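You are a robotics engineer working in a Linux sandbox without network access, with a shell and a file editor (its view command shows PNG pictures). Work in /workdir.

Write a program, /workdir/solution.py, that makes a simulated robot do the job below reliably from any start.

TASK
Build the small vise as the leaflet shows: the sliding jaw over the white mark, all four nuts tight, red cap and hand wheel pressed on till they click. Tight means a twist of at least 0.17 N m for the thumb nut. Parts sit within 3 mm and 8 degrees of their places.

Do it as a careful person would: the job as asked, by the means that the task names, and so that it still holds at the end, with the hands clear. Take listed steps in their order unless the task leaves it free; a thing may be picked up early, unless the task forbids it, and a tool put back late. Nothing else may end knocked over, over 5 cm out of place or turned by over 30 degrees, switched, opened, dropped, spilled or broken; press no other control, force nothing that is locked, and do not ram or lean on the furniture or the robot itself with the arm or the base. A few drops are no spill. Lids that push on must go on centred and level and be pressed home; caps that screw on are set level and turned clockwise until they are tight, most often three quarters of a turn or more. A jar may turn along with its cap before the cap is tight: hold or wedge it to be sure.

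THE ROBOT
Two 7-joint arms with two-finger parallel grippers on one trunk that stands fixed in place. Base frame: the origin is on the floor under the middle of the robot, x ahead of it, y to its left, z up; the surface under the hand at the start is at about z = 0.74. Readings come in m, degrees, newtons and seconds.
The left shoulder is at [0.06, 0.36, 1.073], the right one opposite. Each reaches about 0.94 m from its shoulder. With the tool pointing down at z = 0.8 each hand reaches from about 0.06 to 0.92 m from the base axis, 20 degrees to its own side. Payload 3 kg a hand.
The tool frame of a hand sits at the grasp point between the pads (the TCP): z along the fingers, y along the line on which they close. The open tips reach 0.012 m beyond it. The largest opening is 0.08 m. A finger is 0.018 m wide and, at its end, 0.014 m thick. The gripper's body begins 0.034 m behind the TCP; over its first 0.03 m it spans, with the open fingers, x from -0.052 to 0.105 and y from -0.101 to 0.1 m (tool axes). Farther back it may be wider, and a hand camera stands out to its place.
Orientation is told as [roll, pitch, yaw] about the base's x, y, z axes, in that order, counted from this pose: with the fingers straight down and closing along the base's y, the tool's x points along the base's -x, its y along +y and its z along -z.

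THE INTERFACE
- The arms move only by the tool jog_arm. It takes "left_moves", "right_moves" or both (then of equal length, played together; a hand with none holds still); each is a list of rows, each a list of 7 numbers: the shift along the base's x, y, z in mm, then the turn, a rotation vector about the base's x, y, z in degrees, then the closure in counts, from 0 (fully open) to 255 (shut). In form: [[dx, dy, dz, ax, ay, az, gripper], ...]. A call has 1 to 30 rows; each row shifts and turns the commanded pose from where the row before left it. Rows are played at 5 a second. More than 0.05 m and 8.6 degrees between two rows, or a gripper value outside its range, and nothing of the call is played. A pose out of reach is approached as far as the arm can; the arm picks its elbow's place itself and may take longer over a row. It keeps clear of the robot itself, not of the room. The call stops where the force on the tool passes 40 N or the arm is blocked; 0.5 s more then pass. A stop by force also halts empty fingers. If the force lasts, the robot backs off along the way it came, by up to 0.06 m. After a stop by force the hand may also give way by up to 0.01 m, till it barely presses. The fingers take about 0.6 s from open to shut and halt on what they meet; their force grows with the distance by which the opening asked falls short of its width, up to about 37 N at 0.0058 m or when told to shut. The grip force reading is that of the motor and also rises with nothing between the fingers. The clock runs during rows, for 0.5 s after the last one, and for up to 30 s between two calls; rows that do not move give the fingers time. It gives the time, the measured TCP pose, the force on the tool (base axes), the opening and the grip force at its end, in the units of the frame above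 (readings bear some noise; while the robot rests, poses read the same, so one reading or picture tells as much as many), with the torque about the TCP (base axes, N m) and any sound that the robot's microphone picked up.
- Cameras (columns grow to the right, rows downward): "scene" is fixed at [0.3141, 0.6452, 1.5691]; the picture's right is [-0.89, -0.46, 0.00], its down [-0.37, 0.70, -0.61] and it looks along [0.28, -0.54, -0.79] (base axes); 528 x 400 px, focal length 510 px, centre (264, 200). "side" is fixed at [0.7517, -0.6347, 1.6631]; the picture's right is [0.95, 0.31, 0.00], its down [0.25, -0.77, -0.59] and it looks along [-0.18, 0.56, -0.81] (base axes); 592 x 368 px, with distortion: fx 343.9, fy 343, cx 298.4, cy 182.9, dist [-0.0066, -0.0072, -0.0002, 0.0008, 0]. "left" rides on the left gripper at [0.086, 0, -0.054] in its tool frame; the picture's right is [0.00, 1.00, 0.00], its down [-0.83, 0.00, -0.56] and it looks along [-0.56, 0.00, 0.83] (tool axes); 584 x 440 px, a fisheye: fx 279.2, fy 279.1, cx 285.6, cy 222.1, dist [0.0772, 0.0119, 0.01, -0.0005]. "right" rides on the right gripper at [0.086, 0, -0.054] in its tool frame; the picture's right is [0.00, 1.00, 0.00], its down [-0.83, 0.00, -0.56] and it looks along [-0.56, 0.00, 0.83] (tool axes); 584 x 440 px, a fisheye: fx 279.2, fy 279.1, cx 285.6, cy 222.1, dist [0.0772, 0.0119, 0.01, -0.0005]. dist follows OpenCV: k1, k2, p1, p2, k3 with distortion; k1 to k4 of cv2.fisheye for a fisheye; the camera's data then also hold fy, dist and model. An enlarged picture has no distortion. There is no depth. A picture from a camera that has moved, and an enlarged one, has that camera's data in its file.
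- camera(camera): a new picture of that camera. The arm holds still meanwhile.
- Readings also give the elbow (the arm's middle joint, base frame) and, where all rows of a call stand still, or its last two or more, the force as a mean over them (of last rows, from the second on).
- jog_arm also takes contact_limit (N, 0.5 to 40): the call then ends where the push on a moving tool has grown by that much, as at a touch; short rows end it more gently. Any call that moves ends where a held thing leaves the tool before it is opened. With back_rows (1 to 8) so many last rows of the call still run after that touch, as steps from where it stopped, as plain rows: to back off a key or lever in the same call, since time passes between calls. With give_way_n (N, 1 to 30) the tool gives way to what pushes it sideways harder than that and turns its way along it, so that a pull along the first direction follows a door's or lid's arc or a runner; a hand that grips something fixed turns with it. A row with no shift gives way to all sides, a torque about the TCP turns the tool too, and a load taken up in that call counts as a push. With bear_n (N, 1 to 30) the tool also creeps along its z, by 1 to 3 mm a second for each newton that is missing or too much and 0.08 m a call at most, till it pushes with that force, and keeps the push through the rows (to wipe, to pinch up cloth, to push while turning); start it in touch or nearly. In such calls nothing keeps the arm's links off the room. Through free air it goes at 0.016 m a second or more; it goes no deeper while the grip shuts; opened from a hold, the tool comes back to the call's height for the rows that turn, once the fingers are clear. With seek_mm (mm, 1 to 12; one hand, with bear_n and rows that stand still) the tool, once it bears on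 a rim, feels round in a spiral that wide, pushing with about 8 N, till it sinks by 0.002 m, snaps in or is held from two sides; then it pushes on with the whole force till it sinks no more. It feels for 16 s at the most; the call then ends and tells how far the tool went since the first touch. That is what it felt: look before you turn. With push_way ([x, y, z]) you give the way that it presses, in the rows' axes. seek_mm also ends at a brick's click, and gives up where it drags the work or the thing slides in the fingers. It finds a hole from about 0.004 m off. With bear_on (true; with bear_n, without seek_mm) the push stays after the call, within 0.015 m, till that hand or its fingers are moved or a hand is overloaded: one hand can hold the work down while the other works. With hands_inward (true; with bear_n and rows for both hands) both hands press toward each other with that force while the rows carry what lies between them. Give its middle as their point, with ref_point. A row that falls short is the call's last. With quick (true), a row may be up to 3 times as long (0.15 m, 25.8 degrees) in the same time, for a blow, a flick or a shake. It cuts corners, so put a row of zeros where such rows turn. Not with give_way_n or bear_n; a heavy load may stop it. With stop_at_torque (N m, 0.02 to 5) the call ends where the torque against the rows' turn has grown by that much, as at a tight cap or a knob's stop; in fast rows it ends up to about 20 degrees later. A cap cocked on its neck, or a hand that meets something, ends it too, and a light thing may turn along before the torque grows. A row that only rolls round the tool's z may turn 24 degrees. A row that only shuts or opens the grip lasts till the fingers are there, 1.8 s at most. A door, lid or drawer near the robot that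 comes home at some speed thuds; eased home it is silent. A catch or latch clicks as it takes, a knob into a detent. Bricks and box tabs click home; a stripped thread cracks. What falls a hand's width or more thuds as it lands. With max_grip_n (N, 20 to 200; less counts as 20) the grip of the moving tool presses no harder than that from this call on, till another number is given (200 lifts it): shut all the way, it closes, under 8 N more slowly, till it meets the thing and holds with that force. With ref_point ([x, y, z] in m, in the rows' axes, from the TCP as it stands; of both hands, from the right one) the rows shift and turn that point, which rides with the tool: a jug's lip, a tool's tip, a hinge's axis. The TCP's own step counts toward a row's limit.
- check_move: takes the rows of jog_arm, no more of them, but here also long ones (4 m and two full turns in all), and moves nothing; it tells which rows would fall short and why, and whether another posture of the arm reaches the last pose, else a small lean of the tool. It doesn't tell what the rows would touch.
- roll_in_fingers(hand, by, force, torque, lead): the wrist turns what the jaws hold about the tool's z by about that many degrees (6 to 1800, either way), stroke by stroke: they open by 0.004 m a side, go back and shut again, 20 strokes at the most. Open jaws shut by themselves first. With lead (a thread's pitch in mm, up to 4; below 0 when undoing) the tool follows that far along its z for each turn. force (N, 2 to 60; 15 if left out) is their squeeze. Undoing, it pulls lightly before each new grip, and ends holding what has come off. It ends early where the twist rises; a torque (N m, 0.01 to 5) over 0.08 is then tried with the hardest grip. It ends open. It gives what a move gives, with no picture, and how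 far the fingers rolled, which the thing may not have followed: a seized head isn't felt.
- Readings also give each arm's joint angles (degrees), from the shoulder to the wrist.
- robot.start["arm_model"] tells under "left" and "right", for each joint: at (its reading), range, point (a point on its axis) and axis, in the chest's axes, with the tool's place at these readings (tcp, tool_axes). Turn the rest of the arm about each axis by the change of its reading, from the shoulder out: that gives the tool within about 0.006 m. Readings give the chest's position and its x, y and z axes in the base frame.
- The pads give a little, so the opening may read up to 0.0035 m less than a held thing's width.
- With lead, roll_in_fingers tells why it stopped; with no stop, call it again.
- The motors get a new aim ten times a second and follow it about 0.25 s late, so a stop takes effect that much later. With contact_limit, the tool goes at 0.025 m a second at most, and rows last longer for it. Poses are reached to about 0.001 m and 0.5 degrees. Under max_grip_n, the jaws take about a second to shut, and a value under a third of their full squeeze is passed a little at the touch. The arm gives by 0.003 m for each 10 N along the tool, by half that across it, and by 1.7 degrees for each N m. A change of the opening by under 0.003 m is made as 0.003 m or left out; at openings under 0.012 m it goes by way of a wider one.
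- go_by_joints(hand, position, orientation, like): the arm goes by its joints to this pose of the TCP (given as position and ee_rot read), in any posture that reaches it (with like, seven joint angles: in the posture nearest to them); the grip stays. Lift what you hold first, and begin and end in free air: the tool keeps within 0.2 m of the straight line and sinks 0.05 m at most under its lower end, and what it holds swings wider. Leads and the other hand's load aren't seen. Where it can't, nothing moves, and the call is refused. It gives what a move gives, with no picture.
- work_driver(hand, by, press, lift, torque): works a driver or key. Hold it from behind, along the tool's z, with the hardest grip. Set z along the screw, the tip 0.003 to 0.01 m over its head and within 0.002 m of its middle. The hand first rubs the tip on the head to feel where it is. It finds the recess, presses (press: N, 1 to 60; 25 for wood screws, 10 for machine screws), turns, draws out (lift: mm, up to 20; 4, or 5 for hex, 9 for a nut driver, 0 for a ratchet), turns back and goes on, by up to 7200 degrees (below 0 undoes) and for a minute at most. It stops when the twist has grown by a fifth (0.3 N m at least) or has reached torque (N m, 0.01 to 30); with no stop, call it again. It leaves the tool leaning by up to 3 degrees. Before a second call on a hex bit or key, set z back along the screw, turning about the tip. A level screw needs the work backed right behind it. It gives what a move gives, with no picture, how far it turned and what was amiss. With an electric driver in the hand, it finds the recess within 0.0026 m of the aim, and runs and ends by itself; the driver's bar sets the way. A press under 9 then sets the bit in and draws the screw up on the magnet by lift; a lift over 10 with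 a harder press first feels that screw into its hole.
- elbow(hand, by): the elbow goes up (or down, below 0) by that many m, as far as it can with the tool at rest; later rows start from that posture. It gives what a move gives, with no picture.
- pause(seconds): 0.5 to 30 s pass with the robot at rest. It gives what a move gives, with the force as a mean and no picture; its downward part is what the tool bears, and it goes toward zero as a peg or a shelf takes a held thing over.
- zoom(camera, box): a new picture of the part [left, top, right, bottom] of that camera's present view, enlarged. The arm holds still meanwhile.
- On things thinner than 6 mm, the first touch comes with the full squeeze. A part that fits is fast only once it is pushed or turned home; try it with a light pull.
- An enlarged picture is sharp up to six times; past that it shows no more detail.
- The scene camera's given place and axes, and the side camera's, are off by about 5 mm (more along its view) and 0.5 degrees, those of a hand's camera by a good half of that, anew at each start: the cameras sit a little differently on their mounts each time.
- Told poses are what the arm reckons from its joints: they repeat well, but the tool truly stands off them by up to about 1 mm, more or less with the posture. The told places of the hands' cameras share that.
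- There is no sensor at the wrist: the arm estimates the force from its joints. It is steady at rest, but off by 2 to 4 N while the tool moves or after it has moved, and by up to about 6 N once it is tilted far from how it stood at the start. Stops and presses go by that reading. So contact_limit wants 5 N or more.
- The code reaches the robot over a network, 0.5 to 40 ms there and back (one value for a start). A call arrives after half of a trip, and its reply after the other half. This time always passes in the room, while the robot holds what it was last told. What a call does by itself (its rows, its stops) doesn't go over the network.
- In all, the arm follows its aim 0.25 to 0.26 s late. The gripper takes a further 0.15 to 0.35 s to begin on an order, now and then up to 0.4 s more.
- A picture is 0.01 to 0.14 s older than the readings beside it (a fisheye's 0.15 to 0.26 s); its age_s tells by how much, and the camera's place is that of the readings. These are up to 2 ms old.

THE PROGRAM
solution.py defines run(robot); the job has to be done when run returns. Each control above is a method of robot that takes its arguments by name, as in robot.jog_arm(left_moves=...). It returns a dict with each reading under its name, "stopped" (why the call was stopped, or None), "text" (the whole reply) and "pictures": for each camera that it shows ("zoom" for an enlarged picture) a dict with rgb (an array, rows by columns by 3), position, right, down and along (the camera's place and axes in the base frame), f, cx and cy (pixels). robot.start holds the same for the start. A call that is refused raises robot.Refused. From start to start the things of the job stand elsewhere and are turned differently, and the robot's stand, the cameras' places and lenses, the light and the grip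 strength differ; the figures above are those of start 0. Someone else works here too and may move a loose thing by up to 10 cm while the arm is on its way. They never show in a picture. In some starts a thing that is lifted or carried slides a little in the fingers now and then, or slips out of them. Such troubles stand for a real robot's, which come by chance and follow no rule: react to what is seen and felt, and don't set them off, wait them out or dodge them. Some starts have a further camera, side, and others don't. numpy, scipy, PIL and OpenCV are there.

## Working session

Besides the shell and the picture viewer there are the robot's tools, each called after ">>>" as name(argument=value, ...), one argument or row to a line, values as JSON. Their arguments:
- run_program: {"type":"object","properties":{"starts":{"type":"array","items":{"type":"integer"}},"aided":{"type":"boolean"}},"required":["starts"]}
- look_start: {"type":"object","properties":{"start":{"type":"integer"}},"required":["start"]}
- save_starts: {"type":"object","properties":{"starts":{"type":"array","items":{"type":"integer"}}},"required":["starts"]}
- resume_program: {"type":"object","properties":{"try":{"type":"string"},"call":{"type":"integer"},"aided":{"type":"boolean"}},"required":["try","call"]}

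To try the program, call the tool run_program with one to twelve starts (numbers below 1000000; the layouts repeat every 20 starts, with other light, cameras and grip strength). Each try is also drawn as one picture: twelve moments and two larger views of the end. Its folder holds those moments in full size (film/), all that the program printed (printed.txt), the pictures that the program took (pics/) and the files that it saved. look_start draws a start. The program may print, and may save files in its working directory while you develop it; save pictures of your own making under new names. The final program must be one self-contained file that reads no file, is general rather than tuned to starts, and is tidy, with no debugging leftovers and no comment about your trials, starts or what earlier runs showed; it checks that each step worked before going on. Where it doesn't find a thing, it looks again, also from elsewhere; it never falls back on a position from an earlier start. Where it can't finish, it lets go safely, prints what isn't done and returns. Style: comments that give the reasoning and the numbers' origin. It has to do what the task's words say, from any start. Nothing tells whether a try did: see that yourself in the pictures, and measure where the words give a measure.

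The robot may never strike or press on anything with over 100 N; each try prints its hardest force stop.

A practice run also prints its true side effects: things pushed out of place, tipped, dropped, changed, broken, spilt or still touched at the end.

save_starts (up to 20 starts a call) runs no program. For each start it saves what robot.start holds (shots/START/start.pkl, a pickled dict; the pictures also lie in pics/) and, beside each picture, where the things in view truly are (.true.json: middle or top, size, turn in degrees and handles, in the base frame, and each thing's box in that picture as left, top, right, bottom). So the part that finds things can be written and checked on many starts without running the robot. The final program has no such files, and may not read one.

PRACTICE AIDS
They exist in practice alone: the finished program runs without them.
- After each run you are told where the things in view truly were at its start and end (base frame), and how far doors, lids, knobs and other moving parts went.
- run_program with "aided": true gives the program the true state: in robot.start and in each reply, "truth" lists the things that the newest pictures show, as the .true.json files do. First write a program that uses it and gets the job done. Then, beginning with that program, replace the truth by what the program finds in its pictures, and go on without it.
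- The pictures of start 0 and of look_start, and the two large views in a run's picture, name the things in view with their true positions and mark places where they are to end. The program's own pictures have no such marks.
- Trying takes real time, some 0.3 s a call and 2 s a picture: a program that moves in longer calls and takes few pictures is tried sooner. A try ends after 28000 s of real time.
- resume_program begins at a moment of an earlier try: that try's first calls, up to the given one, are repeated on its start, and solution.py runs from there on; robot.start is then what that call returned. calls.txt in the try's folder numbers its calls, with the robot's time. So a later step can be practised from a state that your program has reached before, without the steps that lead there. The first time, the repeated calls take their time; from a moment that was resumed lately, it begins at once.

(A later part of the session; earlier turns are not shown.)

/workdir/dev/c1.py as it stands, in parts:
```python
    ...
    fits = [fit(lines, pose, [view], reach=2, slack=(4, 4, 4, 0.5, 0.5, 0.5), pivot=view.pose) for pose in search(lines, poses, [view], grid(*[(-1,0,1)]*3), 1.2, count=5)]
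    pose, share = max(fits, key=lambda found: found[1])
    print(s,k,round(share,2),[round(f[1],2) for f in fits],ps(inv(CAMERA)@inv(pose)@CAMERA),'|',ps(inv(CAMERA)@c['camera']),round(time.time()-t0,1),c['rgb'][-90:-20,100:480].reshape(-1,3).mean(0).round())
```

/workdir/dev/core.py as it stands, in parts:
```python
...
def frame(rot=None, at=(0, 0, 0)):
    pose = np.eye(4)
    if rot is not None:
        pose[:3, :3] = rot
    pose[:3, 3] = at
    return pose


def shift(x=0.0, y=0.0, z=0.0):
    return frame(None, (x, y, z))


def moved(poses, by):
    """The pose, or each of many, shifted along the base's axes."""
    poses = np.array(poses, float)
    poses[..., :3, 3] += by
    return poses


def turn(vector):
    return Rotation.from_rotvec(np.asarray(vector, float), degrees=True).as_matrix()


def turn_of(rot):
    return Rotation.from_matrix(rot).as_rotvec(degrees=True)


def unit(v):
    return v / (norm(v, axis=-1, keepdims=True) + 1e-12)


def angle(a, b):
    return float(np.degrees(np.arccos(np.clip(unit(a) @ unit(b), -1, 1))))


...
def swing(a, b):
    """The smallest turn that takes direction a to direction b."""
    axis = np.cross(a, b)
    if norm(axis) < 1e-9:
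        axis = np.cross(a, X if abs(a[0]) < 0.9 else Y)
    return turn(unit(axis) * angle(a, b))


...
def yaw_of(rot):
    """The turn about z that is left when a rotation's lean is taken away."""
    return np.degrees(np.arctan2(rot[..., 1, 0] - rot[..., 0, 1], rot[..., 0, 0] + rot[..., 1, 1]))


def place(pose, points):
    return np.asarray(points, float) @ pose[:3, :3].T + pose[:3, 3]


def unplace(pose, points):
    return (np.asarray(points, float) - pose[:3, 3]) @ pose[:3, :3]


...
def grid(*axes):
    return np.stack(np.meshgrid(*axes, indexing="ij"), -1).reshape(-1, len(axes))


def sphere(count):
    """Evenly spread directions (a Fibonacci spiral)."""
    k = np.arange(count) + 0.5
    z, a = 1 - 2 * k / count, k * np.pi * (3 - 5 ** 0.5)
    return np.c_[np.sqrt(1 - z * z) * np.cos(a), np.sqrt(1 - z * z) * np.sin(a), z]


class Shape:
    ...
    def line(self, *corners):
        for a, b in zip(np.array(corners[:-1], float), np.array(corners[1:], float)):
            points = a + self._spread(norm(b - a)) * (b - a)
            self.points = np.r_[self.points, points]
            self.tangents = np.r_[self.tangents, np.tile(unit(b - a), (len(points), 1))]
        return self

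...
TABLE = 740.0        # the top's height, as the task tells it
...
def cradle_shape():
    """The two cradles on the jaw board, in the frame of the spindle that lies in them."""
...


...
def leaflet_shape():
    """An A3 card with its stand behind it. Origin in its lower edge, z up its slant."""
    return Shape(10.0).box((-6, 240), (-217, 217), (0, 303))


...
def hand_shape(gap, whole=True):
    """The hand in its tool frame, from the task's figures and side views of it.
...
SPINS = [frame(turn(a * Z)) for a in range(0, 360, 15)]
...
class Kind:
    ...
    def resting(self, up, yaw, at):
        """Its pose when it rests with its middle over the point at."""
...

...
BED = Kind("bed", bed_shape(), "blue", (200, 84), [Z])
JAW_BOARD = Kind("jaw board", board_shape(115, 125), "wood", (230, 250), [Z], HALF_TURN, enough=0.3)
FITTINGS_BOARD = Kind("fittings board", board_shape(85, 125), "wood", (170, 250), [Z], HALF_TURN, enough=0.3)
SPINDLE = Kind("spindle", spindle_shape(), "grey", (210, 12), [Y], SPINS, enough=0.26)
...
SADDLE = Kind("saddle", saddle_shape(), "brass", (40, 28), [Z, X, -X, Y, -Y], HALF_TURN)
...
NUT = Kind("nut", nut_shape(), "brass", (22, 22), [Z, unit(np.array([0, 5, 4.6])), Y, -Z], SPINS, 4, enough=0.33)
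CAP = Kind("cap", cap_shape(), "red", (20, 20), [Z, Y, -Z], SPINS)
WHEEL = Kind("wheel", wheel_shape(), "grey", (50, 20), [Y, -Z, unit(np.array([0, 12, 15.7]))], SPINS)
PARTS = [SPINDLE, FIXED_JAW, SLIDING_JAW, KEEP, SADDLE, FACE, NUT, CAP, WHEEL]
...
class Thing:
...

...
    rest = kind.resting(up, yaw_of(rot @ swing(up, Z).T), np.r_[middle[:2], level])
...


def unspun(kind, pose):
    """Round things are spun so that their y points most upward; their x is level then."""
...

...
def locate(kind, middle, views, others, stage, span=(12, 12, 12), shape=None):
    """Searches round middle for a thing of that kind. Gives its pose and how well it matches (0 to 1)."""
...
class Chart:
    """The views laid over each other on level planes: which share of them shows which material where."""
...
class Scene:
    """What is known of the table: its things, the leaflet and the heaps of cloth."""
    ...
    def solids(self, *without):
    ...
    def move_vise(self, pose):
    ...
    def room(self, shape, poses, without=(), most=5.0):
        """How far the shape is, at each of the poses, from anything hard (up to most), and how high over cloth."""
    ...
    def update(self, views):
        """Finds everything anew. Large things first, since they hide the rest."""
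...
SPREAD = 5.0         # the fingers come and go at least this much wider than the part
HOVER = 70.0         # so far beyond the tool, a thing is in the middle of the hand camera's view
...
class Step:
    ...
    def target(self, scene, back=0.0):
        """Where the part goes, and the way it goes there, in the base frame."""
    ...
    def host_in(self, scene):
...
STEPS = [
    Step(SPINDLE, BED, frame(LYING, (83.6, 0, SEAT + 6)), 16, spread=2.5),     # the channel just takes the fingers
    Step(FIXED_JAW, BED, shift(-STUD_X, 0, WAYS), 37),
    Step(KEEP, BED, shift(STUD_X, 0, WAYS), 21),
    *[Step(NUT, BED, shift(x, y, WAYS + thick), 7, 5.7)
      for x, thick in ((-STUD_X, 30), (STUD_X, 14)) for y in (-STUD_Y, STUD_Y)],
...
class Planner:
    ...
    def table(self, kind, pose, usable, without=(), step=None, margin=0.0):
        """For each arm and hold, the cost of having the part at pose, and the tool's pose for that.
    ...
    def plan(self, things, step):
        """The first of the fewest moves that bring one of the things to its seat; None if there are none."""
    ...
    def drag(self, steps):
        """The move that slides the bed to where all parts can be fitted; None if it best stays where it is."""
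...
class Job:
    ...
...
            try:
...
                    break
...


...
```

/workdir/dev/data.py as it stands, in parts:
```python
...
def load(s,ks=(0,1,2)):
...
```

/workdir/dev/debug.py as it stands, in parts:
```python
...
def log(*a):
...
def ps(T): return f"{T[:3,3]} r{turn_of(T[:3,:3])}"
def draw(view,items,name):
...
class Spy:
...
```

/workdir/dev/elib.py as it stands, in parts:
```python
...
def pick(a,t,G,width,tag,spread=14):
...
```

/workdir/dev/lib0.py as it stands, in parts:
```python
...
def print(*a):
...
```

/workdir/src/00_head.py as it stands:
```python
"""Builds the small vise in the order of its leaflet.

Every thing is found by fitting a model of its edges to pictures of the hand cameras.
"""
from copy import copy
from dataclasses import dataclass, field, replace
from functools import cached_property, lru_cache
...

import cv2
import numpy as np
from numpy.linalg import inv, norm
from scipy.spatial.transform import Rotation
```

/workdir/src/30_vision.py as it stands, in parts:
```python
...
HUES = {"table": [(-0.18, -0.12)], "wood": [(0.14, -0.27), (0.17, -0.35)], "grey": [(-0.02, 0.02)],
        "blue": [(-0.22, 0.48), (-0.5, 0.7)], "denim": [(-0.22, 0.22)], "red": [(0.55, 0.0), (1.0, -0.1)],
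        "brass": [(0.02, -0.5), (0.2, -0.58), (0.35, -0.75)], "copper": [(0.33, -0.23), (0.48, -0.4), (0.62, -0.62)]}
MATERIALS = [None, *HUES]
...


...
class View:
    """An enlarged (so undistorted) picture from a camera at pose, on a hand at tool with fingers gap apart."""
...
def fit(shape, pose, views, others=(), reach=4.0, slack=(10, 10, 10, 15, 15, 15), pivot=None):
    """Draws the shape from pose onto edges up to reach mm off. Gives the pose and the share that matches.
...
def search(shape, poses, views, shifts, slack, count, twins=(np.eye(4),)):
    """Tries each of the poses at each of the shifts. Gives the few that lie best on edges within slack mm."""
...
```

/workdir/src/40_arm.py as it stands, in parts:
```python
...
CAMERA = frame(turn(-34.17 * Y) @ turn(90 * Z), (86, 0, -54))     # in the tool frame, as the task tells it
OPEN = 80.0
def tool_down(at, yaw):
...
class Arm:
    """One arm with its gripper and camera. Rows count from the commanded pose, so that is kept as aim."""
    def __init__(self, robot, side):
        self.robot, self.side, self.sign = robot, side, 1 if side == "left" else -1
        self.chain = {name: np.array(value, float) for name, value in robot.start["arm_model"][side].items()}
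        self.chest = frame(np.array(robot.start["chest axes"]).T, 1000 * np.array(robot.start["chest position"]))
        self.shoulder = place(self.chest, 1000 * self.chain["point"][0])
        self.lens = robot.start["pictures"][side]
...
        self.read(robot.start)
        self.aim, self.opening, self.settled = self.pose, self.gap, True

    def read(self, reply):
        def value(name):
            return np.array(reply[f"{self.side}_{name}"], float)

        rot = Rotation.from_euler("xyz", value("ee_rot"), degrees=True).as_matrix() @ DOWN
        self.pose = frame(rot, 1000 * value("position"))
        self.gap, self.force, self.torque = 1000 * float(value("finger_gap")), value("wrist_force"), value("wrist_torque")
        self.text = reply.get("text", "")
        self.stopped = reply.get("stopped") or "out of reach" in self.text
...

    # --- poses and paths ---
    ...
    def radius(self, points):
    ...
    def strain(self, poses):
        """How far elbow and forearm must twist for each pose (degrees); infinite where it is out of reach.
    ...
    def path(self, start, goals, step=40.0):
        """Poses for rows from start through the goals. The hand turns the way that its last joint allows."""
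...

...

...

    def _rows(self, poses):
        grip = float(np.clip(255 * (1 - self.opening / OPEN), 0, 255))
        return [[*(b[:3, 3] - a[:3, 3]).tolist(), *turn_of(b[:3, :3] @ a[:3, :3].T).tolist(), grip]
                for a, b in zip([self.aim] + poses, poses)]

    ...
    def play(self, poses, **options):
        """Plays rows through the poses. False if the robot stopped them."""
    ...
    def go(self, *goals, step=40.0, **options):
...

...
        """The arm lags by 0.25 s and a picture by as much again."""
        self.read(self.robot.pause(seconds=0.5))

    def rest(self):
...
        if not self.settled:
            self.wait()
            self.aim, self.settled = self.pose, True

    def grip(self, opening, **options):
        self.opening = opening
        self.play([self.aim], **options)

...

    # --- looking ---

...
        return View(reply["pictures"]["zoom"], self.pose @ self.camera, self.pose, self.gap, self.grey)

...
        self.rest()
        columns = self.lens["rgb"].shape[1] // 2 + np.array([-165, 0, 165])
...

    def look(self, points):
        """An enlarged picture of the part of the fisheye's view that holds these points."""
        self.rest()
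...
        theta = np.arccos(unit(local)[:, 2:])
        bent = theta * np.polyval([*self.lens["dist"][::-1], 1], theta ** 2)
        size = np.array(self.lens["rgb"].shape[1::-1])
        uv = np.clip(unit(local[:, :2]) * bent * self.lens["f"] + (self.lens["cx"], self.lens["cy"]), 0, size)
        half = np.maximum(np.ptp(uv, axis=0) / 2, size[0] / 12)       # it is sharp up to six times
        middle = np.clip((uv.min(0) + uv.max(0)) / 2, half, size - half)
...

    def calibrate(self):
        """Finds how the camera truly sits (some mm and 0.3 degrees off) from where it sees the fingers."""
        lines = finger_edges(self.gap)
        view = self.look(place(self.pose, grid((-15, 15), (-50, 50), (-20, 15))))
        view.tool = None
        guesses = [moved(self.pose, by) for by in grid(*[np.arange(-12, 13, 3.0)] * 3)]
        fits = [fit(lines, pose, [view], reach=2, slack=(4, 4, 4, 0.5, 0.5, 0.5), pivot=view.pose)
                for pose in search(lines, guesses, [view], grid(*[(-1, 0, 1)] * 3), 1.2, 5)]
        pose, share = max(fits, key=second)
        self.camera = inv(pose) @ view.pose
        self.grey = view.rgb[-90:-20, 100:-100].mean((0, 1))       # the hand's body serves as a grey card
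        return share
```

```bash
cd /workdir && cat > src/70_job.py <<'E'
# ---------------------------------------------------------------------------------------------
# The job.
# ---------------------------------------------------------------------------------------------

# Places from which a hand's camera overlooks its half of the table; at the first one it is out of the way.
LOOKOUTS = np.array([(420, 520, 1100), (420, 150, 1080), (640, 330, 1060)])
TOUCH = 8.0          # N; the force reading wanders by up to 4 N while the arm moves
TIGHT = 0.25         # N m; half as much again as the task asks, since the reading is an estimate


class Trouble(Exception):
    """Something is not as expected. The hands are then freed, and the table is looked over anew."""


def demand(condition, trouble):
    if not condition:
        raise Trouble(trouble)


class Job:
    def __init__(self, robot):
        self.scene, self.arms = Scene(), [Arm(robot, "left"), Arm(robot, "right")]
        self.planner = Planner(self.scene, self.arms)
        self.move = None                                               # the one whose part is in a hand

    # --- getting about ---

    def route(self, arm, start, goal, move=None):
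        """Goals that lead up, round the shoulder and down again, on the lowest way that is clear."""
        shapes = [(hand_shape(round(arm.opening if move is None else move.width)), np.eye(4))]
        shapes += [(move.thing.shape, inv(move.hold))] if move else []
        # Things may have been moved since they were seen; none is higher than the saddle on its board (82).
        floor = TABLE + (90 if norm((goal - start)[:2, 3]) > 60 else 20)
        best, widest = [goal], -np.inf
        for height, inset in sorted(grid(np.arange(0, 280, 35), (0, 100)), key=sum):
            ends = [moved(pose, max(floor + height - min(place(pose @ inner, shape.tips)[:, 2].min() for shape, inner in shapes), 0) * Z)
                    for pose in (start, goal)]
            way = [ends[0], *arm.arc(*[arm.drawn_in(pose, inset) for pose in ends]), ends[1]]
            poses = np.array(arm.path(way[0], way[1:]))
            if np.isfinite(arm.strain(poses)).all():
                clear = min(np.min(self.scene.room(shape, poses @ inner, [move and move.thing], 20)) for shape, inner in shapes)
                if clear > widest + 1:
                    best, widest = way + [goal], clear
                if clear >= 15:
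                    break
        log('  route', arm.side, round(float(widest), 1), height, inset) if widest < 15 else 0  #DEBUG
        return best

    def travel(self, arm, goal):
        for other in self.arms:
            if other is not arm:
                self.park(other)
        demand(arm.go(*self.route(arm, arm.aim, goal, self.move)), "the arm was stopped on its way")

    def park(self, arm):
        goal = tool_down(LOOKOUTS[0] * (1, arm.sign, 1), 0)
        if norm(goal - arm.pose) > 5:
            arm.go(*(self.route(arm, arm.aim, goal) if self.scene.chart else [goal]))

    # --- looking ---

    def survey(self):
        """Finds everything anew, in pictures from three places over each half of the table."""
        for arm in self.arms:
            self.park(arm)
        views = []
        for arm in self.arms:
            arm.grip(OPEN)
            if arm.camera is CAMERA:
                arm.calibrate()
            for at in LOOKOUTS:
                arm.go(tool_down(at * (1, arm.sign, 1), 0))
                views += arm.overlook()
            arm.go(tool_down(LOOKOUTS[0] * (1, arm.sign, 1), 0))
        self.scene.update(views)
        debug_survey(self, views)  #DEBUG
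        demand(self.scene.bed, "the bed is not in sight")

    def inspect(self, arm, thing):
        """Takes a close look at a loose part before it is gripped."""
        kind, others = thing.kind, self.scene.solids(thing)
        view = arm.look(place(thing.pose, thing.shape.corners)[:, None] + 14 * sphere(8))
        pose, share = fit(thing.shape, thing.pose, [view], others, 3, (2, 2, 1.5, 4, 4, 6))
        share += 0.03                                                  # what was seen before counts for a little
        usual = angle(thing.pose[:3, :3] @ kind.ups[0], Z) < 10
        for stage in range(3):
            if stage < 2 - usual or share < 1.2 * kind.enough:
                pose, share = max((pose, share), locate(kind, thing.middle, [view], others, stage, (10, 10, 4)), key=second)
        debug_inspect(self, arm, view, thing, pose, share)  #DEBUG
        demand(share > kind.enough, "it is no longer where it was seen")
        # One picture tells little about distance; the ground that the part rests on tells the rest.
        rest = settled(kind, pose, self.scene.level(place(pose, thing.shape.middle)))
        if rest is not None:
            pose, _ = fit(thing.shape, rest, [view], others, 3, (4, 4, 0.3, 0.3, 0.3, 5))
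        log('   settled', rest is not None, ps(pose))  #DEBUG
        thing.pose = unspun(kind, pose)

    def follow_vise(self, view, others):
        """Brings the vise's pose up to date; it is loose on the table. Tells whether it showed."""
        vise, now = self.scene.vise(), self.scene.bed[0].pose
        flat = frame(turn(yaw_of(now) * Z), (*now[:2, 3], TABLE))
        guesses = search(vise, [flat @ frame(turn(a * Z)) for a in range(-4, 5, 2)], [view],
                         grid(*[np.arange(-12, 13, 2)] * 2, [0]), 2, 2)
        found = [fit(vise, guess, [view], others, 3, (4, 4, 1, 0.3, 0.3, 2)) for guess in [flat, *guesses]]
        pose, share = found[0] if found[0][1] > 0.85 * max(map(second, found)) else max(found, key=second)
        log('   vise', ps(inv(now) @ pose), [round(f[1], 2) for f in found], 'z', round(pose[2, 3], 1))  #DEBUG
        if share > 0.3:
            self.scene.move_vise(pose)
        return share > 0.3

    def sight(self, move, step):
        """Measures in one picture how the part lies in the hand and where its seat is. Tells whether the vise showed."""
        arm, thing, scene = move.arm, move.thing, self.scene
        seat = step.target(scene)[0]
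        view = arm.look(np.r_[place(arm.aim @ inv(move.hold), thing.shape.corners), place(seat, thing.shape.corners),
                              place(seat, thing.shape.middle + grid((-45, 45), (-45, 45), [0]))])
        demand(arm.gap > move.width - 5, "it has slipped from the fingers")
        # Between flat pads a part can only slide along them and turn about the line on which they close.
        thing.pose = arm.pose @ inv(move.hold)
        firm = fit(thing.shape, thing.pose, [view], (), 2, (1.5, 0.5, 1, 1, 2, 1), arm.pose)
        slid = [fit(thing.shape, pose, [view], (), 3, (3, 0.5, 3, 1, 6, 1), arm.pose)
                for pose in search(thing.shape, [arm.pose @ frame(turn(a * Y)) @ inv(move.hold) for a in range(-20, 21, 4)],
                                   [view], grid(np.arange(-8, 9), [0], np.arange(-3, 9)) @ arm.pose[:3, :3].T, 1.5, 3)]
        pose, share = firm if firm[1] > 0.88 * max(map(second, slid)) else max(slid, key=second)
        log('   in hand', ps(inv(arm.pose) @ pose @ move.hold), round(firm[1], 2), [round(f[1], 2) for f in slid])  #DEBUG
        thing.pose, move.hold = pose, inv(pose) @ arm.pose
        shown, host = self.follow_vise(view, [thing]), step.host_in(scene)
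        if host.kind is not BED:
            before = host.pose  #DEBUG
            host.pose, _ = fit(host.shape, host.pose, [view], scene.solids(host), 2.5, (2, 2, 0.4, 0.3, 0.3, 2))
            log('   host', ps(inv(before) @ host.pose), round(_, 2))  #DEBUG
        debug_shot(view, [(thing.shape, thing.pose, ()), (scene.vise(), scene.bed[0].pose, [thing])], 'sight')  #DEBUG
        return shown

    def check(self, arm, thing, step):
        """Looks whether the part has come to rest in its seat; then it counts as built."""
        scene = self.scene
        thing.pose = step.target(scene)[0]
        view = arm.look(place(thing.pose, thing.shape.corners)[:, None] + 30 * sphere(8))
        self.follow_vise(view, [thing])
        seat, way = step.target(scene)
        # Its host leaves it free along the way in, and the saddle along the spindle too.
        pivot = frame(swing(-Z, step.way), step.kind.shape.middle @ step.pose[:3, :3].T + step.pose[:3, 3])
        pivot, loose = step.host_in(scene).pose @ pivot, 1 + 3 * (step.kind is SADDLE)
        shifts = grid(np.arange(-loose, loose + 1), (-1, 0, 1), np.arange(-2, step.depth + 4)) @ pivot[:3, :3].T
        found = [fit(thing.shape, pose, [view], scene.solids(thing), 2, (loose, 1, 3, 2, 2, 3), pivot)
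                 for pose in [seat, *search(thing.shape, [seat], [view], shifts, 1.5, 3)]]
        pose, share = found[0] if found[0][1] > 0.9 * max(map(second, found)) else max(found, key=second)
        off = place(pose, thing.shape.middle) - place(seat, thing.shape.middle)
        tilt = angle(pose[:3, 2], seat[:3, 2]) if step.kind.twins is SPINS else norm(turn_of(pose[:3, :3] @ seat[:3, :3].T))
        log('   check', off @ pivot[:3, :3], 'tilt', round(tilt, 1), [round(f[1], 2) for f in found])  #DEBUG
        debug_shot(view, [(thing.shape, pose, scene.solids(thing)), (scene.vise(), scene.bed[0].pose, [thing])], 'check')  #DEBUG
        thing.pose = pose
        demand(share > 0.25 and norm(off) < 2.2 and tilt < 5, "it does not sit in its place")
        thing.pose = frame(turn(yaw_of(pose[:3, :3] @ seat[:3, :3].T) * Z) @ seat[:3, :3], seat[:3, 3] + off - off @ way * way)
        scene.loose.remove(thing)
        scene.built.append(thing)

    # --- handling ---

    def take(self, move):
        """From over the part, goes in with the fingers as wide as there is room for, and grips it."""
        arm = move.arm
        openings = np.minimum(move.width + np.array([16, 12, 8, SPREAD]), OPEN)
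        rooms = [self.scene.room(hand_shape(opening), move.pick[None], [move.thing], 2.5)[0][0] for opening in openings]
        self.travel(arm, move.pick @ shift(z=-HOVER))
        arm.grip(openings[np.argmax(rooms)])
        demand(arm.go(move.pick, step=6, contact_limit=TOUCH + 2), "the fingers met something")
        arm.rest()
        self.move = move
        arm.grip(0)
        arm.rest()
        st(arm, '  gripped')  #DEBUG
        demand(move.width - 4 < arm.gap < move.width + 2, "the fingers did not close on it")
        missed = frame(None, unplace(move.pick, arm.pose[:3, 3]) * (1, 0, 1))      # the pads centre it across
        move.hold, move.put = move.hold @ missed, move.put @ missed

    def lift(self, move):
        demand(move.arm.go(moved(move.arm.aim, 25 * Z), step=6), "it did not come up")

    def let_go(self, spread):
        """Opens the fingers a little and draws them off, to where the camera has a good view."""
        move, self.move = self.move, None
        arm = move.arm
        move.thing.pose = arm.pose @ inv(move.hold)
        arm.grip(min(move.width + spread, OPEN))
        arm.go(arm.aim @ shift(z=-16), step=4)
        arm.go(arm.aim @ shift(z=16 - HOVER), step=20)
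        arm.grip(OPEN)

    def set_down(self, move):
        """Puts the part down at move.put, to be taken anew."""
        arm, thing, kind = move.arm, move.thing, move.thing.kind
        put = move.put @ inv(move.hold)
        level = self.scene.level(place(put, thing.shape.middle))
        goal = moved(move.put, max(level + 0.5 - place(put, thing.shape.tips)[:, 2].min(), 0) * Z)
        self.travel(arm, moved(goal, 25 * Z))
        arm.go(goal, step=3, contact_limit=TOUCH)
        st(arm, '  set down')  #DEBUG
        demand(arm.pose[2, 3] < goal[2, 3] + 6, "something lies where it was to be put down")
        self.let_go(12)
        rest = settled(kind, thing.pose, level, 25)
        thing.pose = unspun(kind, thing.pose if rest is None else rest)
        self.inspect(arm, thing)

    def install(self, move, step):
        """Lines the part up over its seat, twice, and eases it in."""
        arm, scene = move.arm, self.scene
        move.hold = inv(step.target(scene, step.short)[0]) @ move.put   # told from the twin that matches the seat

        def tool(back):
            return step.target(scene, back)[0] @ move.hold

        def advance():
            """Goes on till the part touches. Gives what is left of its way."""
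            arm.go(tool(step.short - 3), step=2, contact_limit=TOUCH)
            arm.rest()
            st(arm, '  advanced', tool(step.short))  #DEBUG
            return (tool(step.short) - arm.pose)[:3, 3] @ step.target(scene)[1]

        self.travel(arm, moved(tool(step.depth + 12), step.rise * Z))
        demand(self.sight(move, step), "the vise is no longer where it was seen")
        for _ in range(3):
            demand(arm.go(tool(step.depth + 3), step=5, contact_limit=TOUCH + 2) if not step.rise else arm.go(
                moved(tool(step.depth + 6), 5 * Z), tool(step.depth + 3), step=5, contact_limit=TOUCH + 2), "it met something over its seat")
            self.sight(move, step)
            arm.go(tool(step.depth + 1.5), step=1)
            arm.rest()
            st(arm, '  lined up', tool(step.depth + 1.5))  #DEBUG
            if advance() < 2.5:
                return
            arm.play([arm.aim] * 5, bear_n=TOUCH + 2, seek_mm=3, push_way=step.target(scene)[1].tolist())
            if advance() < 2.5:
                return
            arm.go(moved(arm.aim, ((tool(step.depth + 3) - arm.aim)[:3, 3] @ step.target(scene)[1]) * step.target(scene)[1]), step=4)
        raise Trouble("it does not go in")

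    def press(self, arm, way):
        """Presses in steps of 2 mm (about 6 N each) till the click is heard."""
        start, arm.heard = arm.aim, ""
        for _ in range(9):
            arm.go(moved(arm.aim, 2 * way), step=1)
            arm.wait()
            st(arm, '  press', start)  #DEBUG
            if arm.heard or abs(arm.force @ way) > 33:
                break
        clicked = "snap" in arm.heard or "click" in arm.heard
        arm.go(moved(arm.aim, (arm.pose - arm.aim)[:3, 3] @ way * way - abs(arm.force @ way) / 8 * way), step=2)
        demand(clicked, "it did not click")

    def tighten(self, move, step):
        """Runs the nut down its M6 thread (pitch 1), then proves its twist with the hardest grip."""
        arm, lowest = move.arm, (step.target(self.scene)[0] @ move.hold)[2, 3]
        for _ in range(6):
            arm.roll(by=1080, force=15, torque=TIGHT, lead=1.0)
            st(arm, '  rolled', step.target(self.scene)[0] @ move.hold)  #DEBUG
            if "twist" in arm.text or arm.pose[2, 3] < lowest - 0.5:
                if self.twist(move) > 0.21:
                    return
                arm.go(moved(arm.aim, 2 * Z), step=2)
        raise Trouble("it does not get tight")

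    def twist(self, move):
        """Turns the nut on by a few degrees at a time, and gives the twist that it stood."""
        arm = move.arm
        arm.grip(0)
        arm.rest()
        start, before = arm.aim, arm.torque[2]
        arm.play([start @ frame(turn(a * Z)) for a in np.arange(1.5, 45, 1.5)], stop_at_torque=TIGHT + 0.05)
        arm.wait()
        twist = abs(arm.torque[2] - before)
        log('  twist', before, arm.torque, 'turned', turn_of(arm.pose[:3, :3] @ start[:3, :3].T), arm.stopped)  #DEBUG
        arm.grip(move.width + 8)
        arm.go(start)
        return twist

    # --- the steps ---

    def prepare(self, step):
        """Plans the next move, and plans it again on a close look at its part."""
        things = [thing for thing in self.scene.loose if thing.kind is step.kind]
        demand(things, "it is not in sight")
        move = self.planner.plan(things, step)
        for _ in range(3):
            demand(move, "no hand can take it and fit it")
            debug_move(move)  #DEBUG
            arm, hover = move.arm, move.pick @ shift(z=-HOVER)
            self.travel(arm, hover)
            arm.grip(OPEN)
            self.inspect(arm, move.thing)
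            move = self.planner.plan([move.thing], step)
            if move and move.arm is arm and norm((move.pick @ shift(z=-HOVER) - hover)[:3] * (50, 50, 50, 1)) < 60:
                break
        demand(move, "no hand can take it and fit it")
        debug_move(move)  #DEBUG
        return move

    def build(self, step):
        """Brings one part to its seat, by way of other rests if need be."""
        for _ in range(4):
            move = self.prepare(step)
            try:
                self.take(move)
                self.lift(move)
                if not move.final:
                    self.set_down(move)
                    continue
                self.install(move, step)
                if step.kind is NUT:
                    self.tighten(move, step)
                if step.kind in (CAP, WHEEL):
                    self.press(move.arm, step.target(self.scene)[1])
                self.let_go(step.spread + 5 * (step.kind is not SPINDLE))
                return self.check(move.arm, move.thing, step)
            except Trouble:
                self.planner.avoided += [move.pick, move.put]
                raise
        raise Trouble("it does not come to lie so that it can be fitted")

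    def slide_bed(self, steps):
        """Drags the bed by a side wall till a hand can get at every seat."""
        for _ in range(3):
            move = self.planner.drag(steps)
            if move is None:
                return
            debug_move(move)  #DEBUG
            self.take(move)
            move.arm.go(move.put, step=8)
            st(move.arm, '  dragged', move.put)  #DEBUG
            move.thing = copy(move.thing)
            self.let_go(10)
            self.survey()

    def free_hands(self):
        """A part that is still held goes back to where it was taken from."""
        move = self.move
        if move:
            arm = move.arm
            if arm.gap > move.width - 5 and move.thing.kind is not BED and norm(arm.pose - move.pick) > 5:
                if arm.go(*self.route(arm, arm.aim, moved(move.pick, 25 * Z), move), step=20):
                    arm.go(move.pick, step=3, contact_limit=TOUCH)
            self.let_go(8)
        for arm in self.arms:
            if arm.pose[2, 3] < TABLE + 80:
                arm.go(arm.aim @ shift(z=-40), step=8)
            self.park(arm)

    def finish(self):
        """Takes the steps in their order. After a trouble it looks anew and takes that step again."""
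        troubles, fresh = 0, False
        while len(self.scene.built) < len(STEPS):
            step = STEPS[len(self.scene.built)]
            log('STEP', len(self.scene.built), step.kind.name, 'call', self.arms[0].robot.n, 'real', round(_tm.time() - self.arms[0].robot.t0), 'sim', round(self.arms[0].robot.time))  #DEBUG
            debug_state(self)  #DEBUG
            try:
                if not fresh:
                    self.survey()
                    self.slide_bed(STEPS[len(self.scene.built):])
                fresh = True
                self.build(step)
                troubles = 0
            except Trouble as trouble:
                print(f"{step.kind.name}: {trouble}")
                log('TROUBLE', step.kind.name, trouble, 'call', self.arms[0].robot.n)  #DEBUG
                troubles, fresh = troubles + 1, False
                self.free_hands()
                if troubles == 3:
                    break
        self.free_hands()
        return STEPS[len(self.scene.built):]


def run(robot):
    robot = Spy(robot)  #DEBUG
    job = Job(robot)
    debug_begin(job)  #DEBUG
    left = job.finish()
    print("Not done: " + ", ".join(step.kind.name for step in left) if left else "The vise is built.")
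    log('END', len(left), 'real', round(_tm.time() - robot.t0), 'sim', round(robot.time))  #DEBUG
E
python - <<'E'
import re
p='/workdir/src/40_arm.py'; s=open(p).read()
s=s.replace("""        self.camera, self.grey = CAMERA, np.ones(3)
""","""        self.camera, self.grey, self.heard = CAMERA, np.ones(3), ""
""")
s=s.replace("""        self.stopped = reply.get("stopped") or "out of reach" in self.text
""","""        self.stopped = reply.get("stopped") or "out of reach" in self.text
        self.heard += "".join(line for line in self.text.splitlines() if line.startswith("heard"))
""")
s=s.replace('''    def _rows(self, poses):''','''    def arc(self, start, goal):
        """Poses from start to goal that lead round the shoulder, since the hand can't come near it."""
        poses = np.array([start, *self.path(start, [goal], 25)])
        radii = self.radius(poses[:, :3, 3])
        outward = unit((poses[:, :3, 3] - self.shoulder) * (1, 1, 0))
        return moved(poses, np.maximum(min(radii[0], radii[-1], 420) - radii, 0)[:, None] * outward)

    def drawn_in(self, pose, by):
        """The pose that much nearer to the shoulder, if it is far enough out for that."""
        return moved(pose, -np.clip(self.radius(pose[:3, 3]) - 420, 0, by) * unit((pose[:3, 3] - self.shoulder) * (1, 1, 0)))

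    def _rows(self, poses):''')
s=s.replace('''    def rest(self):
        """The arm lags by 0.25 s and a picture by as much again."""
        if not self.settled:
            self.read(self.robot.pause(seconds=0.5))
            self.aim, self.settled = self.pose, True
''','''    def wait(self):
        """The arm lags by 0.25 s and a picture by as much again."""
        self.read(self.robot.pause(seconds=0.5))

    def rest(self):
        """Lets the arm settle. Counting on from where it truly stands makes up for what it fell short."""
        if not self.settled:
            self.wait()
            self.aim, self.settled = self.pose, True
''')
s=s.replace('''    # --- looking ---
''','''    def roll(self, **options):
        self.read(self.robot.roll_in_fingers(hand=self.side, **options))
        self.aim, self.opening, self.settled = self.pose, self.gap, False

    # --- looking ---

    def _zoom(self, box):
        reply = self.robot.zoom(camera=self.side, box=[int(v) for v in box])
        return View(reply["pictures"]["zoom"], self.pose @ self.camera, self.pose, self.gap, self.grey)

    def overlook(self):
        """Six enlarged pictures that cover the fisheye's view above the fingers."""
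        self.rest()
        width, height = self.lens["rgb"].shape[1::-1]
        return [self._zoom(np.r_[middle - 90, middle + 90]) for middle in grid(width // 2 + np.array([-165, 0, 165]), (90, 250))]
''')
s=s.replace('''        reply = self.robot.zoom(camera=self.side, box=[int(v) for v in np.r_[middle - half, middle + half]])
        return View(reply["pictures"]["zoom"], self.pose @ self.camera, self.pose, self.gap, self.grey)

    def calibrate''','''        return self._zoom(np.r_[middle - half, middle + half])

    def calibrate''')
s=s.replace("local = unplace(self.pose @ self.camera, points)","local = unplace(self.pose @ self.camera, np.reshape(points, (-1, 3)))")
s=s.replace("        width, height = self.lens[\"rgb\"].shape[1::-1]\n        return [self._zoom(np.r_[middle - 90, middle + 90]) for middle in grid(width // 2 + np.array([-165, 0, 165]), (90, 250))]","        columns = self.lens[\"rgb\"].shape[1] // 2 + np.array([-165, 0, 165])\n        return [self._zoom(np.r_[middle - 90, middle + 90]) for middle in grid(columns, (90, 250))]")
open(p,'w').write(s)
p='/workdir/src/50_scene.py'; s=open(p).read()
s=s.replace('''def settled(kind, pose, level):
    """The pose put exactly at rest on ground at that level, if it is nearly so; else None."""
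    middle = place(pose, kind.shape.middle)
    for rot in [(pose @ twin)[:3, :3] for twin in (kind.twins[:1] if kind.twins is SPINS else kind.twins)]:
        for up in kind.ups:
            if angle(rot @ up, Z) < 8 - kind.shape.radius / 25:
                rest = kind.resting(up, yaw_of(rot @ swing(up, Z).T), np.r_[middle[:2], level])
                if abs(place(rest, kind.shape.middle)[2] - middle[2]) < 3:
                    return rest
    return None
''','''def settled(kind, pose, level, lean=6.0):
    """The pose put exactly at rest on ground at that level, if it leans less than that from it; else None."""
    pose, middle = unspun(kind, pose), place(pose, kind.shape.middle)
    rots = [(pose @ twin)[:3, :3] for twin in (kind.twins[:1] if kind.twins is SPINS else kind.twins)]
    rot, up = min(((rot, up) for rot in rots for up in kind.ups), key=lambda pair: angle(pair[0] @ pair[1], Z))
    rest = kind.resting(up, yaw_of(rot @ swing(up, Z).T), np.r_[middle[:2], level])
    return rest if angle(rot @ up, Z) < lean and abs(place(rest, kind.shape.middle)[2] - middle[2]) < lean / 2 else None
''')
s=s.replace("key=lambda pair: pair[1])","key=second)")
open(p,'w').write(s)
p='/workdir/src/40_arm.py'; s=open(p).read()
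s=s.replace("key=lambda found: found[1])","key=second)")
open(p,'w').write(s)
p='/workdir/src/00_head.py'; s=open(p).read()
s=s.replace("from functools import cached_property, lru_cache\n","from functools import cached_property, lru_cache\nfrom operator import itemgetter\n")
open(p,'w').write(s)
p='/workdir/src/30_vision.py'; s=open(p).read()
s=s.replace("MATERIALS = [None, *HUES]\n","MATERIALS = [None, *HUES]\nsecond = itemgetter(1)       # of a pose and how well it matches\n")
open(p,'w').write(s)
E
cat >> dev/debug.py <<'E'
_N=[0]
def st(a,tag,goal=None):
    log(tag,'n',a.robot.n,'pos',a.pose[:3,3],*(('off',a.pose[:3,3]-goal[:3,3],turn_of(a.pose[:3,:3]@goal[:3,:3].T)) if goal is not None else ()),'F',a.force,'T',a.torque,'gap',round(a.gap,1))
def debug_shot(view,items,tag):
    _N[0]+=1; draw(view,items,f'd{_N[0]:03d}_{tag}.jpg'); log('     pic',_N[0])
def debug_move(m):
    log(' move',m.arm.side,m.thing.kind.name,'final' if m.final else 'REGRASP','cost',round(float(m.cost),1),'w',m.width,'hold',m.hold[:3,3],'pick',m.pick[:3,3],round(angle(m.pick[:3,2],-Z)),'put',m.put[:3,3],round(angle(m.put[:3,2],-Z)))
def debug_inspect(job,arm,view,thing,pose,share):
    log('   inspect',thing.kind.name,'moved',place(pose,thing.shape.middle)-thing.middle,'axis',round(angle(pose[:3,2],thing.pose[:3,2]),1),'up',round(angle(pose[:3,2],Z),1),'share',round(share,2))
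    debug_shot(view,[(thing.shape,pose,job.scene.solids(thing))],'inspect')
_KINDS=lambda:{k.name:k for k in PARTS+[BED,JAW_BOARD,FITTINGS_BOARD]}
def _dump(job):
    sc=job.scene
    return dict(top=sc.chart.top,heights=sc.heights,cams=[(a.camera,a.grey) for a in job.arms],start={k:v for k,v in job.arms[0].robot.start.items() if k not in('pictures','truth')},**{k:[(x.kind.name if x.kind else k,x.pose) for x in getattr(sc,k)] for k in('bed','built','loose','boards','cradles','leaflet')})
def debug_survey(job,views):
    log('SURVEY',' '.join(f"{x.kind.name}{np.round(x.middle).astype(int)}/{angle(x.pose[:3,2],Z):.0f}/{getattr(x,'share',(0,))[0]:.2f}" for x in job.scene.bed+job.scene.boards+job.scene.loose))
    _pk.dump(dict(_dump(job),views=[dict(jpg=cv2.imencode('.png',v.rgb)[1],f=v.f,cx=v.centre[0]+.5,cy=v.centre[1]+.5,pose=v.pose,tool=v.tool,gap=v.gap,grey=v.grey) for v in views] if job.scene.built else None),open(f'survey{job.arms[0].robot.n}.pkl','wb'))
def debug_state(job):
    if job.scene.chart: _pk.dump(_dump(job),open(f'state{job.arms[0].robot.n}.pkl','wb'))
def _restore(sc,d):
    K=_KINDS(); sc.chart=Chart.__new__(Chart); sc.chart.top=d['top']; sc.heights=d['heights']
    for k in('bed','built','loose','boards','cradles','leaflet'):
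        setattr(sc,k,[Thing(K[n].shape,p,K[n]) if n in K else Thing(cradle_shape() if k=='cradles' else leaflet_shape(),p) for n,p in d.get(k,[])])
RESUME=None
def debug_begin(job):
    if RESUME:
        d=_pk.load(open(RESUME,'rb')); _restore(job.scene,d); job.fresh=True
        for a,(c,g) in zip(job.arms,d['cams']): a.camera,a.grey=c,g
E
sed -i 's/        troubles, fresh = 0, False$/        troubles = 0/; s/if not fresh:/if not self.fresh:/; s/^                fresh = True/                self.fresh = True/; s/troubles, fresh = troubles + 1, False/troubles, self.fresh = troubles + 1, False/' src/70_job.py
sed -i "s/^        self.move = None   .*/&\n        self.fresh = False                                             # whether the scene is up to date/" src/70_job.py
cat > build.py <<'E'
import glob,sys
# usage: build.py final | build.py [RESUME=path] [extra dev files]
parts=[open(f).read().strip('\n') for f in sorted(glob.glob('/workdir/src/*.py'))]
open('/workdir/dev/core.py','w').write('\n\n\n'.join(parts)+'\n')
if sys.argv[1:]==['final']:
    text=''.join(l for l in ('\n\n\n'.join(parts)+'\n').splitlines(True) if '#DEBUG' not in l)
else:
    parts.append(open('/workdir/dev/debug.py').read())
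    parts+=[f'RESUME={f[7:]!r}' if f.startswith('RESUME=') else open(f).read() for f in sys.argv[1:]]
    text='\n\n\n'.join(parts)+'\n'
open('/workdir/solution.py','w').write(text)
E
python build.py && python -c "
import ast;ast.parse(open('solution.py').read())" && (python -m pyflakes solution.py 2>&1 | head)
```

```text
python3.13: No module named pyflakes
```

>>> run_program(
  starts=[0,2,3,11],
)

```text
start 0: the program ran to its end; ended at 1204 s after 517 calls; force stops 0; side effects: none; picture: runs/018_start0/film.png
truly, at the start (base frame, m): blue vise bed middle [0.665, -0.023, 0.779], turned 142.0 degrees; vise spindle middle [0.683, 0.205, 0.77], turned 176.0 degrees; bronze saddle middle [0.743, 0.272, 0.779], turned 113.0 degrees; fixed jaw middle [0.485, 0.32, 0.771], turned 12.0 degrees; sliding jaw middle [0.473, 0.223, 0.771], turned 179.0 degrees; spindle keep middle [0.493, 0.108, 0.763], turned -178.0 degrees; copper jaw face middle [0.56, 0.183, 0.768], turned 100.0 degrees; copper jaw face middle [0.588, 0.114, 0.768], turned -61.0 degrees; thumb nut middle [0.563, -0.269, 0.763], turned 17.0 degrees; thumb nut middle [0.64, -0.439, 0.752], turned 9.0 degrees; thumb nut middle [0.489, -0.283, 0.763], turned 95.0 degrees; thumb nut middle [0.552, -0.317, 0.763], turned 67.0 degrees; retaining cap middle [0.554, -0.383, 0.763], turned 175.0 degrees; hand wheel middle [0.632, -0.379, 0.774], turned -71.0 degrees; fittings board middle [0.548, -0.346, 0.748], turned -84.0 degrees; jaw board middle [0.583, 0.211, 0.754], turned -93.0 degrees
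truly, at the end (base frame, m): blue vise bed middle [0.665, -0.024, 0.779], turned 141.0 degrees; vise spindle middle [0.645, -0.008, 0.775], turned 51.0 degrees; bronze saddle middle [0.743, 0.272, 0.779], turned 113.0 degrees; fixed jaw middle [0.727, -0.073, 0.797], turned 141.0 degrees; sliding jaw middle [0.473, 0.223, 0.771], turned 179.0 degrees; spindle keep middle [0.599, 0.028, 0.789], turned 142.0 degrees; copper jaw face middle [0.56, 0.183, 0.768], turned 100.0 degrees; copper jaw face middle [0.588, 0.114, 0.768], turned -61.0 degrees; thumb nut middle [0.562, -0.27, 0.763], turned 11.0 degrees; thumb nut middle [0.64, -0.439, 0.752], turned 9.0 degrees; thumb nut middle [0.715, -0.096, 0.819], turned 77.0 degrees; thumb nut middle [0.747, -0.055, 0.819], turned 60.0 degrees; retaining cap middle [0.554, -0.383, 0.763], turned 175.0 degrees; hand wheel middle [0.632, -0.379, 0.774], turned -49.0 degrees; blue work t-shirt middle [0.623, -0.603, 0.793], its own corners (two of the hem, then the upper outer ends) [[0.542, -0.585, 0.742], [0.565, -0.584, 0.741], [0.546, -0.64, 0.763], [0.539, -0.615, 0.741]], the middle of its top edge [0.651, -0.612, 0.841], 10% lying open; yellow polishing cloth middle [0.63, 0.437, 0.759], its own corners [[0.765, 0.42, 0.741], [0.641, 0.396, 0.741], [0.52, 0.511, 0.741], [0.603, 0.381, 0.742]], 21% lying open
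spindle: it does not go in
nut: it does not get tight
nut: it met something over its seat
nut: it does not go in
Not done: nut, nut, nut, saddle, sliding jaw, cap, face, face, wheel

start 2: the program ran to its end; ended at 685 s after 332 calls; force stops 0; side effects: none; picture: runs/018_start2/film.png
truly, at the start (base frame, m): blue vise bed middle [0.648, -0.028, 0.779], turned -10.0 degrees; vise spindle middle [0.707, 0.228, 0.77], turned 170.0 degrees; bronze saddle middle [0.619, 0.242, 0.789], turned -174.0 degrees; fixed jaw middle [0.503, 0.349, 0.771], turned 36.0 degrees; sliding jaw middle [0.538, 0.249, 0.771], turned -99.0 degrees; spindle keep middle [0.482, 0.189, 0.763], turned -90.0 degrees; copper jaw face middle [0.658, 0.335, 0.768], turned 59.0 degrees; copper jaw face middle [0.596, 0.36, 0.768], turned 126.0 degrees; thumb nut middle [0.656, -0.179, 0.752], turned -46.0 degrees; thumb nut middle [0.445, -0.214, 0.75], turned 58.0 degrees; thumb nut middle [0.567, -0.322, 0.763], turned 77.0 degrees; thumb nut middle [0.591, -0.278, 0.763], turned 81.0 degrees; retaining cap middle [0.716, -0.196, 0.747], turned 178.0 degrees; hand wheel middle [0.668, -0.314, 0.774], turned -68.0 degrees; jaw board middle [0.608, 0.245, 0.754], turned -99.0 degrees; fittings board middle [0.585, -0.279, 0.748], turned -86.0 degrees
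truly, at the end (base frame, m): blue vise bed middle [0.648, -0.028, 0.779], turned -10.0 degrees; vise spindle middle [0.672, -0.033, 0.775], turned -100.0 degrees; bronze saddle middle [0.619, 0.242, 0.789], turned -174.0 degrees; fixed jaw middle [0.57, -0.015, 0.797], turned -10.0 degrees; sliding jaw middle [0.538, 0.249, 0.771], turned -99.0 degrees; spindle keep middle [0.73, -0.043, 0.789], turned -10.0 degrees; copper jaw face middle [0.658, 0.335, 0.768], turned 59.0 degrees; copper jaw face middle [0.596, 0.36, 0.768], turned 126.0 degrees; thumb nut middle [0.656, -0.179, 0.752], turned -46.0 degrees; thumb nut middle [0.445, -0.214, 0.75], turned 58.0 degrees; thumb nut middle [0.567, -0.321, 0.763], turned 57.0 degrees; thumb nut middle [0.561, -0.039, 0.819], turned 98.0 degrees; retaining cap middle [0.716, -0.196, 0.747], turned 178.0 degrees; hand wheel middle [0.668, -0.314, 0.774], turned -50.0 degrees; blue work t-shirt middle [0.623, -0.553, 0.793], its own corners (two of the hem, then the upper outer ends) [[0.541, -0.536, 0.742], [0.565, -0.534, 0.741], [0.546, -0.59, 0.763], [0.538, -0.565, 0.741]], the middle of its top edge [0.651, -0.562, 0.841], 10% lying open; yellow polishing cloth middle [0.63, 0.487, 0.759], its own corners [[0.765, 0.47, 0.741], [0.641, 0.446, 0.741], [0.52, 0.561, 0.741], [0.603, 0.431, 0.742]], 21% lying open
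nut: the arm was stopped on its way
nut: it does not get tight
nut: it met something over its seat
Not done: nut, nut, nut, nut, saddle, sliding jaw, cap, face, face, wheel

start 3: the program ran to its end; ended at 712 s after 328 calls; force stops 0; side effects: none; picture: runs/018_start3/film.png
truly, at the start (base frame, m): blue vise bed middle [0.694, -0.097, 0.779], turned -137.0 degrees; vise spindle middle [0.73, 0.215, 0.77], turned 179.0 degrees; bronze saddle middle [0.676, 0.147, 0.789], turned 176.0 degrees; fixed jaw middle [0.52, 0.325, 0.771], turned -75.0 degrees; sliding jaw middle [0.526, 0.205, 0.771], turned 144.0 degrees; spindle keep middle [0.56, 0.13, 0.763], turned -90.0 degrees; copper jaw face middle [0.784, 0.205, 0.752], turned 111.0 degrees; copper jaw face middle [0.656, 0.286, 0.768], turned -154.0 degrees; thumb nut middle [0.756, -0.301, 0.763], turned -112.0 degrees; thumb nut middle [0.618, -0.378, 0.763], turned -66.0 degrees; thumb nut middle [0.527, -0.356, 0.763], turned -172.0 degrees; thumb nut middle [0.673, -0.237, 0.747], turned -108.0 degrees; retaining cap middle [0.686, -0.425, 0.763], turned 46.0 degrees; hand wheel middle [0.721, -0.389, 0.774], turned -88.0 degrees; fittings board middle [0.649, -0.334, 0.748], turned -100.0 degrees; jaw board middle [0.63, 0.215, 0.754], turned -90.0 degrees
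truly, at the end (base frame, m): blue vise bed middle [0.692, -0.091, 0.779], turned -134.0 degrees; vise spindle middle [0.674, -0.109, 0.775], turned 136.0 degrees; bronze saddle middle [0.676, 0.147, 0.789], turned 176.0 degrees; fixed jaw middle [0.747, -0.034, 0.797], turned -133.0 degrees; sliding jaw middle [0.527, 0.205, 0.771], turned 144.0 degrees; spindle keep middle [0.634, -0.151, 0.789], turned -134.0 degrees; copper jaw face middle [0.784, 0.205, 0.752], turned 111.0 degrees; copper jaw face middle [0.656, 0.286, 0.768], turned -154.0 degrees; thumb nut middle [0.731, -0.012, 0.819], turned -114.0 degrees; thumb nut middle [0.618, -0.378, 0.763], turned -66.0 degrees; thumb nut middle [0.527, -0.356, 0.763], turned -172.0 degrees; thumb nut middle [0.673, -0.237, 0.747], turned -108.0 degrees; retaining cap middle [0.686, -0.425, 0.763], turned 46.0 degrees; hand wheel middle [0.721, -0.389, 0.774], turned -63.0 degrees; blue work t-shirt middle [0.673, -0.603, 0.793], its own corners (two of the hem, then the upper outer ends) [[0.591, -0.586, 0.742], [0.615, -0.584, 0.741], [0.596, -0.64, 0.763], [0.588, -0.615, 0.741]], the middle of its top edge [0.701, -0.612, 0.841], 10% lying open; yellow polishing cloth middle [0.68, 0.437, 0.759], its own corners [[0.815, 0.42, 0.741], [0.691, 0.396, 0.741], [0.57, 0.511, 0.741], [0.653, 0.381, 0.742]], 21% lying open
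nut: it does not get tight
nut: it did not come up
nut: it did not come up
Not done: nut, nut, nut, nut, saddle, sliding jaw, cap, face, face, wheel

start 11: the program ran to its end; ended at 818 s after 371 calls; force stops 0; side effects: none; picture: runs/018_start11/film.png
truly, at the start (base frame, m): blue vise bed middle [0.505, 0.042, 0.779], turned -25.0 degrees; vise spindle middle [0.534, 0.309, 0.77], turned -180.0 degrees; bronze saddle middle [0.633, 0.287, 0.773], turned -26.0 degrees; fixed jaw middle [0.349, 0.415, 0.771], turned 6.0 degrees; sliding jaw middle [0.364, 0.301, 0.771], turned -90.0 degrees; spindle keep middle [0.363, 0.201, 0.763], turned 162.0 degrees; copper jaw face middle [0.387, 0.348, 0.768], turned -96.0 degrees; copper jaw face middle [0.414, 0.409, 0.768], turned 62.0 degrees; thumb nut middle [0.508, -0.197, 0.763], turned 32.0 degrees; thumb nut middle [0.441, -0.237, 0.763], turned 168.0 degrees; thumb nut middle [0.375, -0.29, 0.763], turned 109.0 degrees; thumb nut middle [0.484, -0.291, 0.763], turned 11.0 degrees; retaining cap middle [0.313, -0.216, 0.747], turned 14.0 degrees; hand wheel middle [0.579, -0.303, 0.774], turned -90.0 degrees; fittings board middle [0.511, -0.244, 0.748], turned -104.0 degrees; jaw board middle [0.434, 0.308, 0.754], turned -90.0 degrees
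truly, at the end (base frame, m): blue vise bed middle [0.505, 0.042, 0.779], turned -25.0 degrees; vise spindle middle [0.527, 0.031, 0.775], turned -115.0 degrees; bronze saddle middle [0.633, 0.287, 0.773], turned -26.0 degrees; fixed jaw middle [0.434, 0.076, 0.797], turned -25.0 degrees; sliding jaw middle [0.364, 0.301, 0.771], turned -90.0 degrees; spindle keep middle [0.58, 0.007, 0.789], turned 155.0 degrees; copper jaw face middle [0.387, 0.348, 0.768], turned -96.0 degrees; copper jaw face middle [0.414, 0.409, 0.768], turned 62.0 degrees; thumb nut middle [0.418, 0.054, 0.819], turned 38.0 degrees; thumb nut middle [0.441, -0.239, 0.763], turned 168.0 degrees; thumb nut middle [0.375, -0.29, 0.763], turned 109.0 degrees; thumb nut middle [0.484, -0.291, 0.763], turned 11.0 degrees; retaining cap middle [0.313, -0.216, 0.747], turned 14.0 degrees; hand wheel middle [0.579, -0.303, 0.774], turned -68.0 degrees; blue work t-shirt middle [0.523, -0.503, 0.793], its own corners (two of the hem, then the upper outer ends) [[0.442, -0.486, 0.742], [0.465, -0.484, 0.741], [0.446, -0.54, 0.763], [0.439, -0.515, 0.741]], the middle of its top edge [0.551, -0.512, 0.841], 10% lying open; yellow polishing cloth middle [0.529, 0.537, 0.759], its own corners [[0.665, 0.52, 0.741], [0.541, 0.496, 0.741], [0.42, 0.611, 0.741], [0.503, 0.481, 0.742]], 21% lying open
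nut: it does not get tight
nut: it met something over its seat
nut: it met something over its seat
Not done: nut, nut, nut, nut, saddle, sliding jaw, cap, face, face, wheel
```

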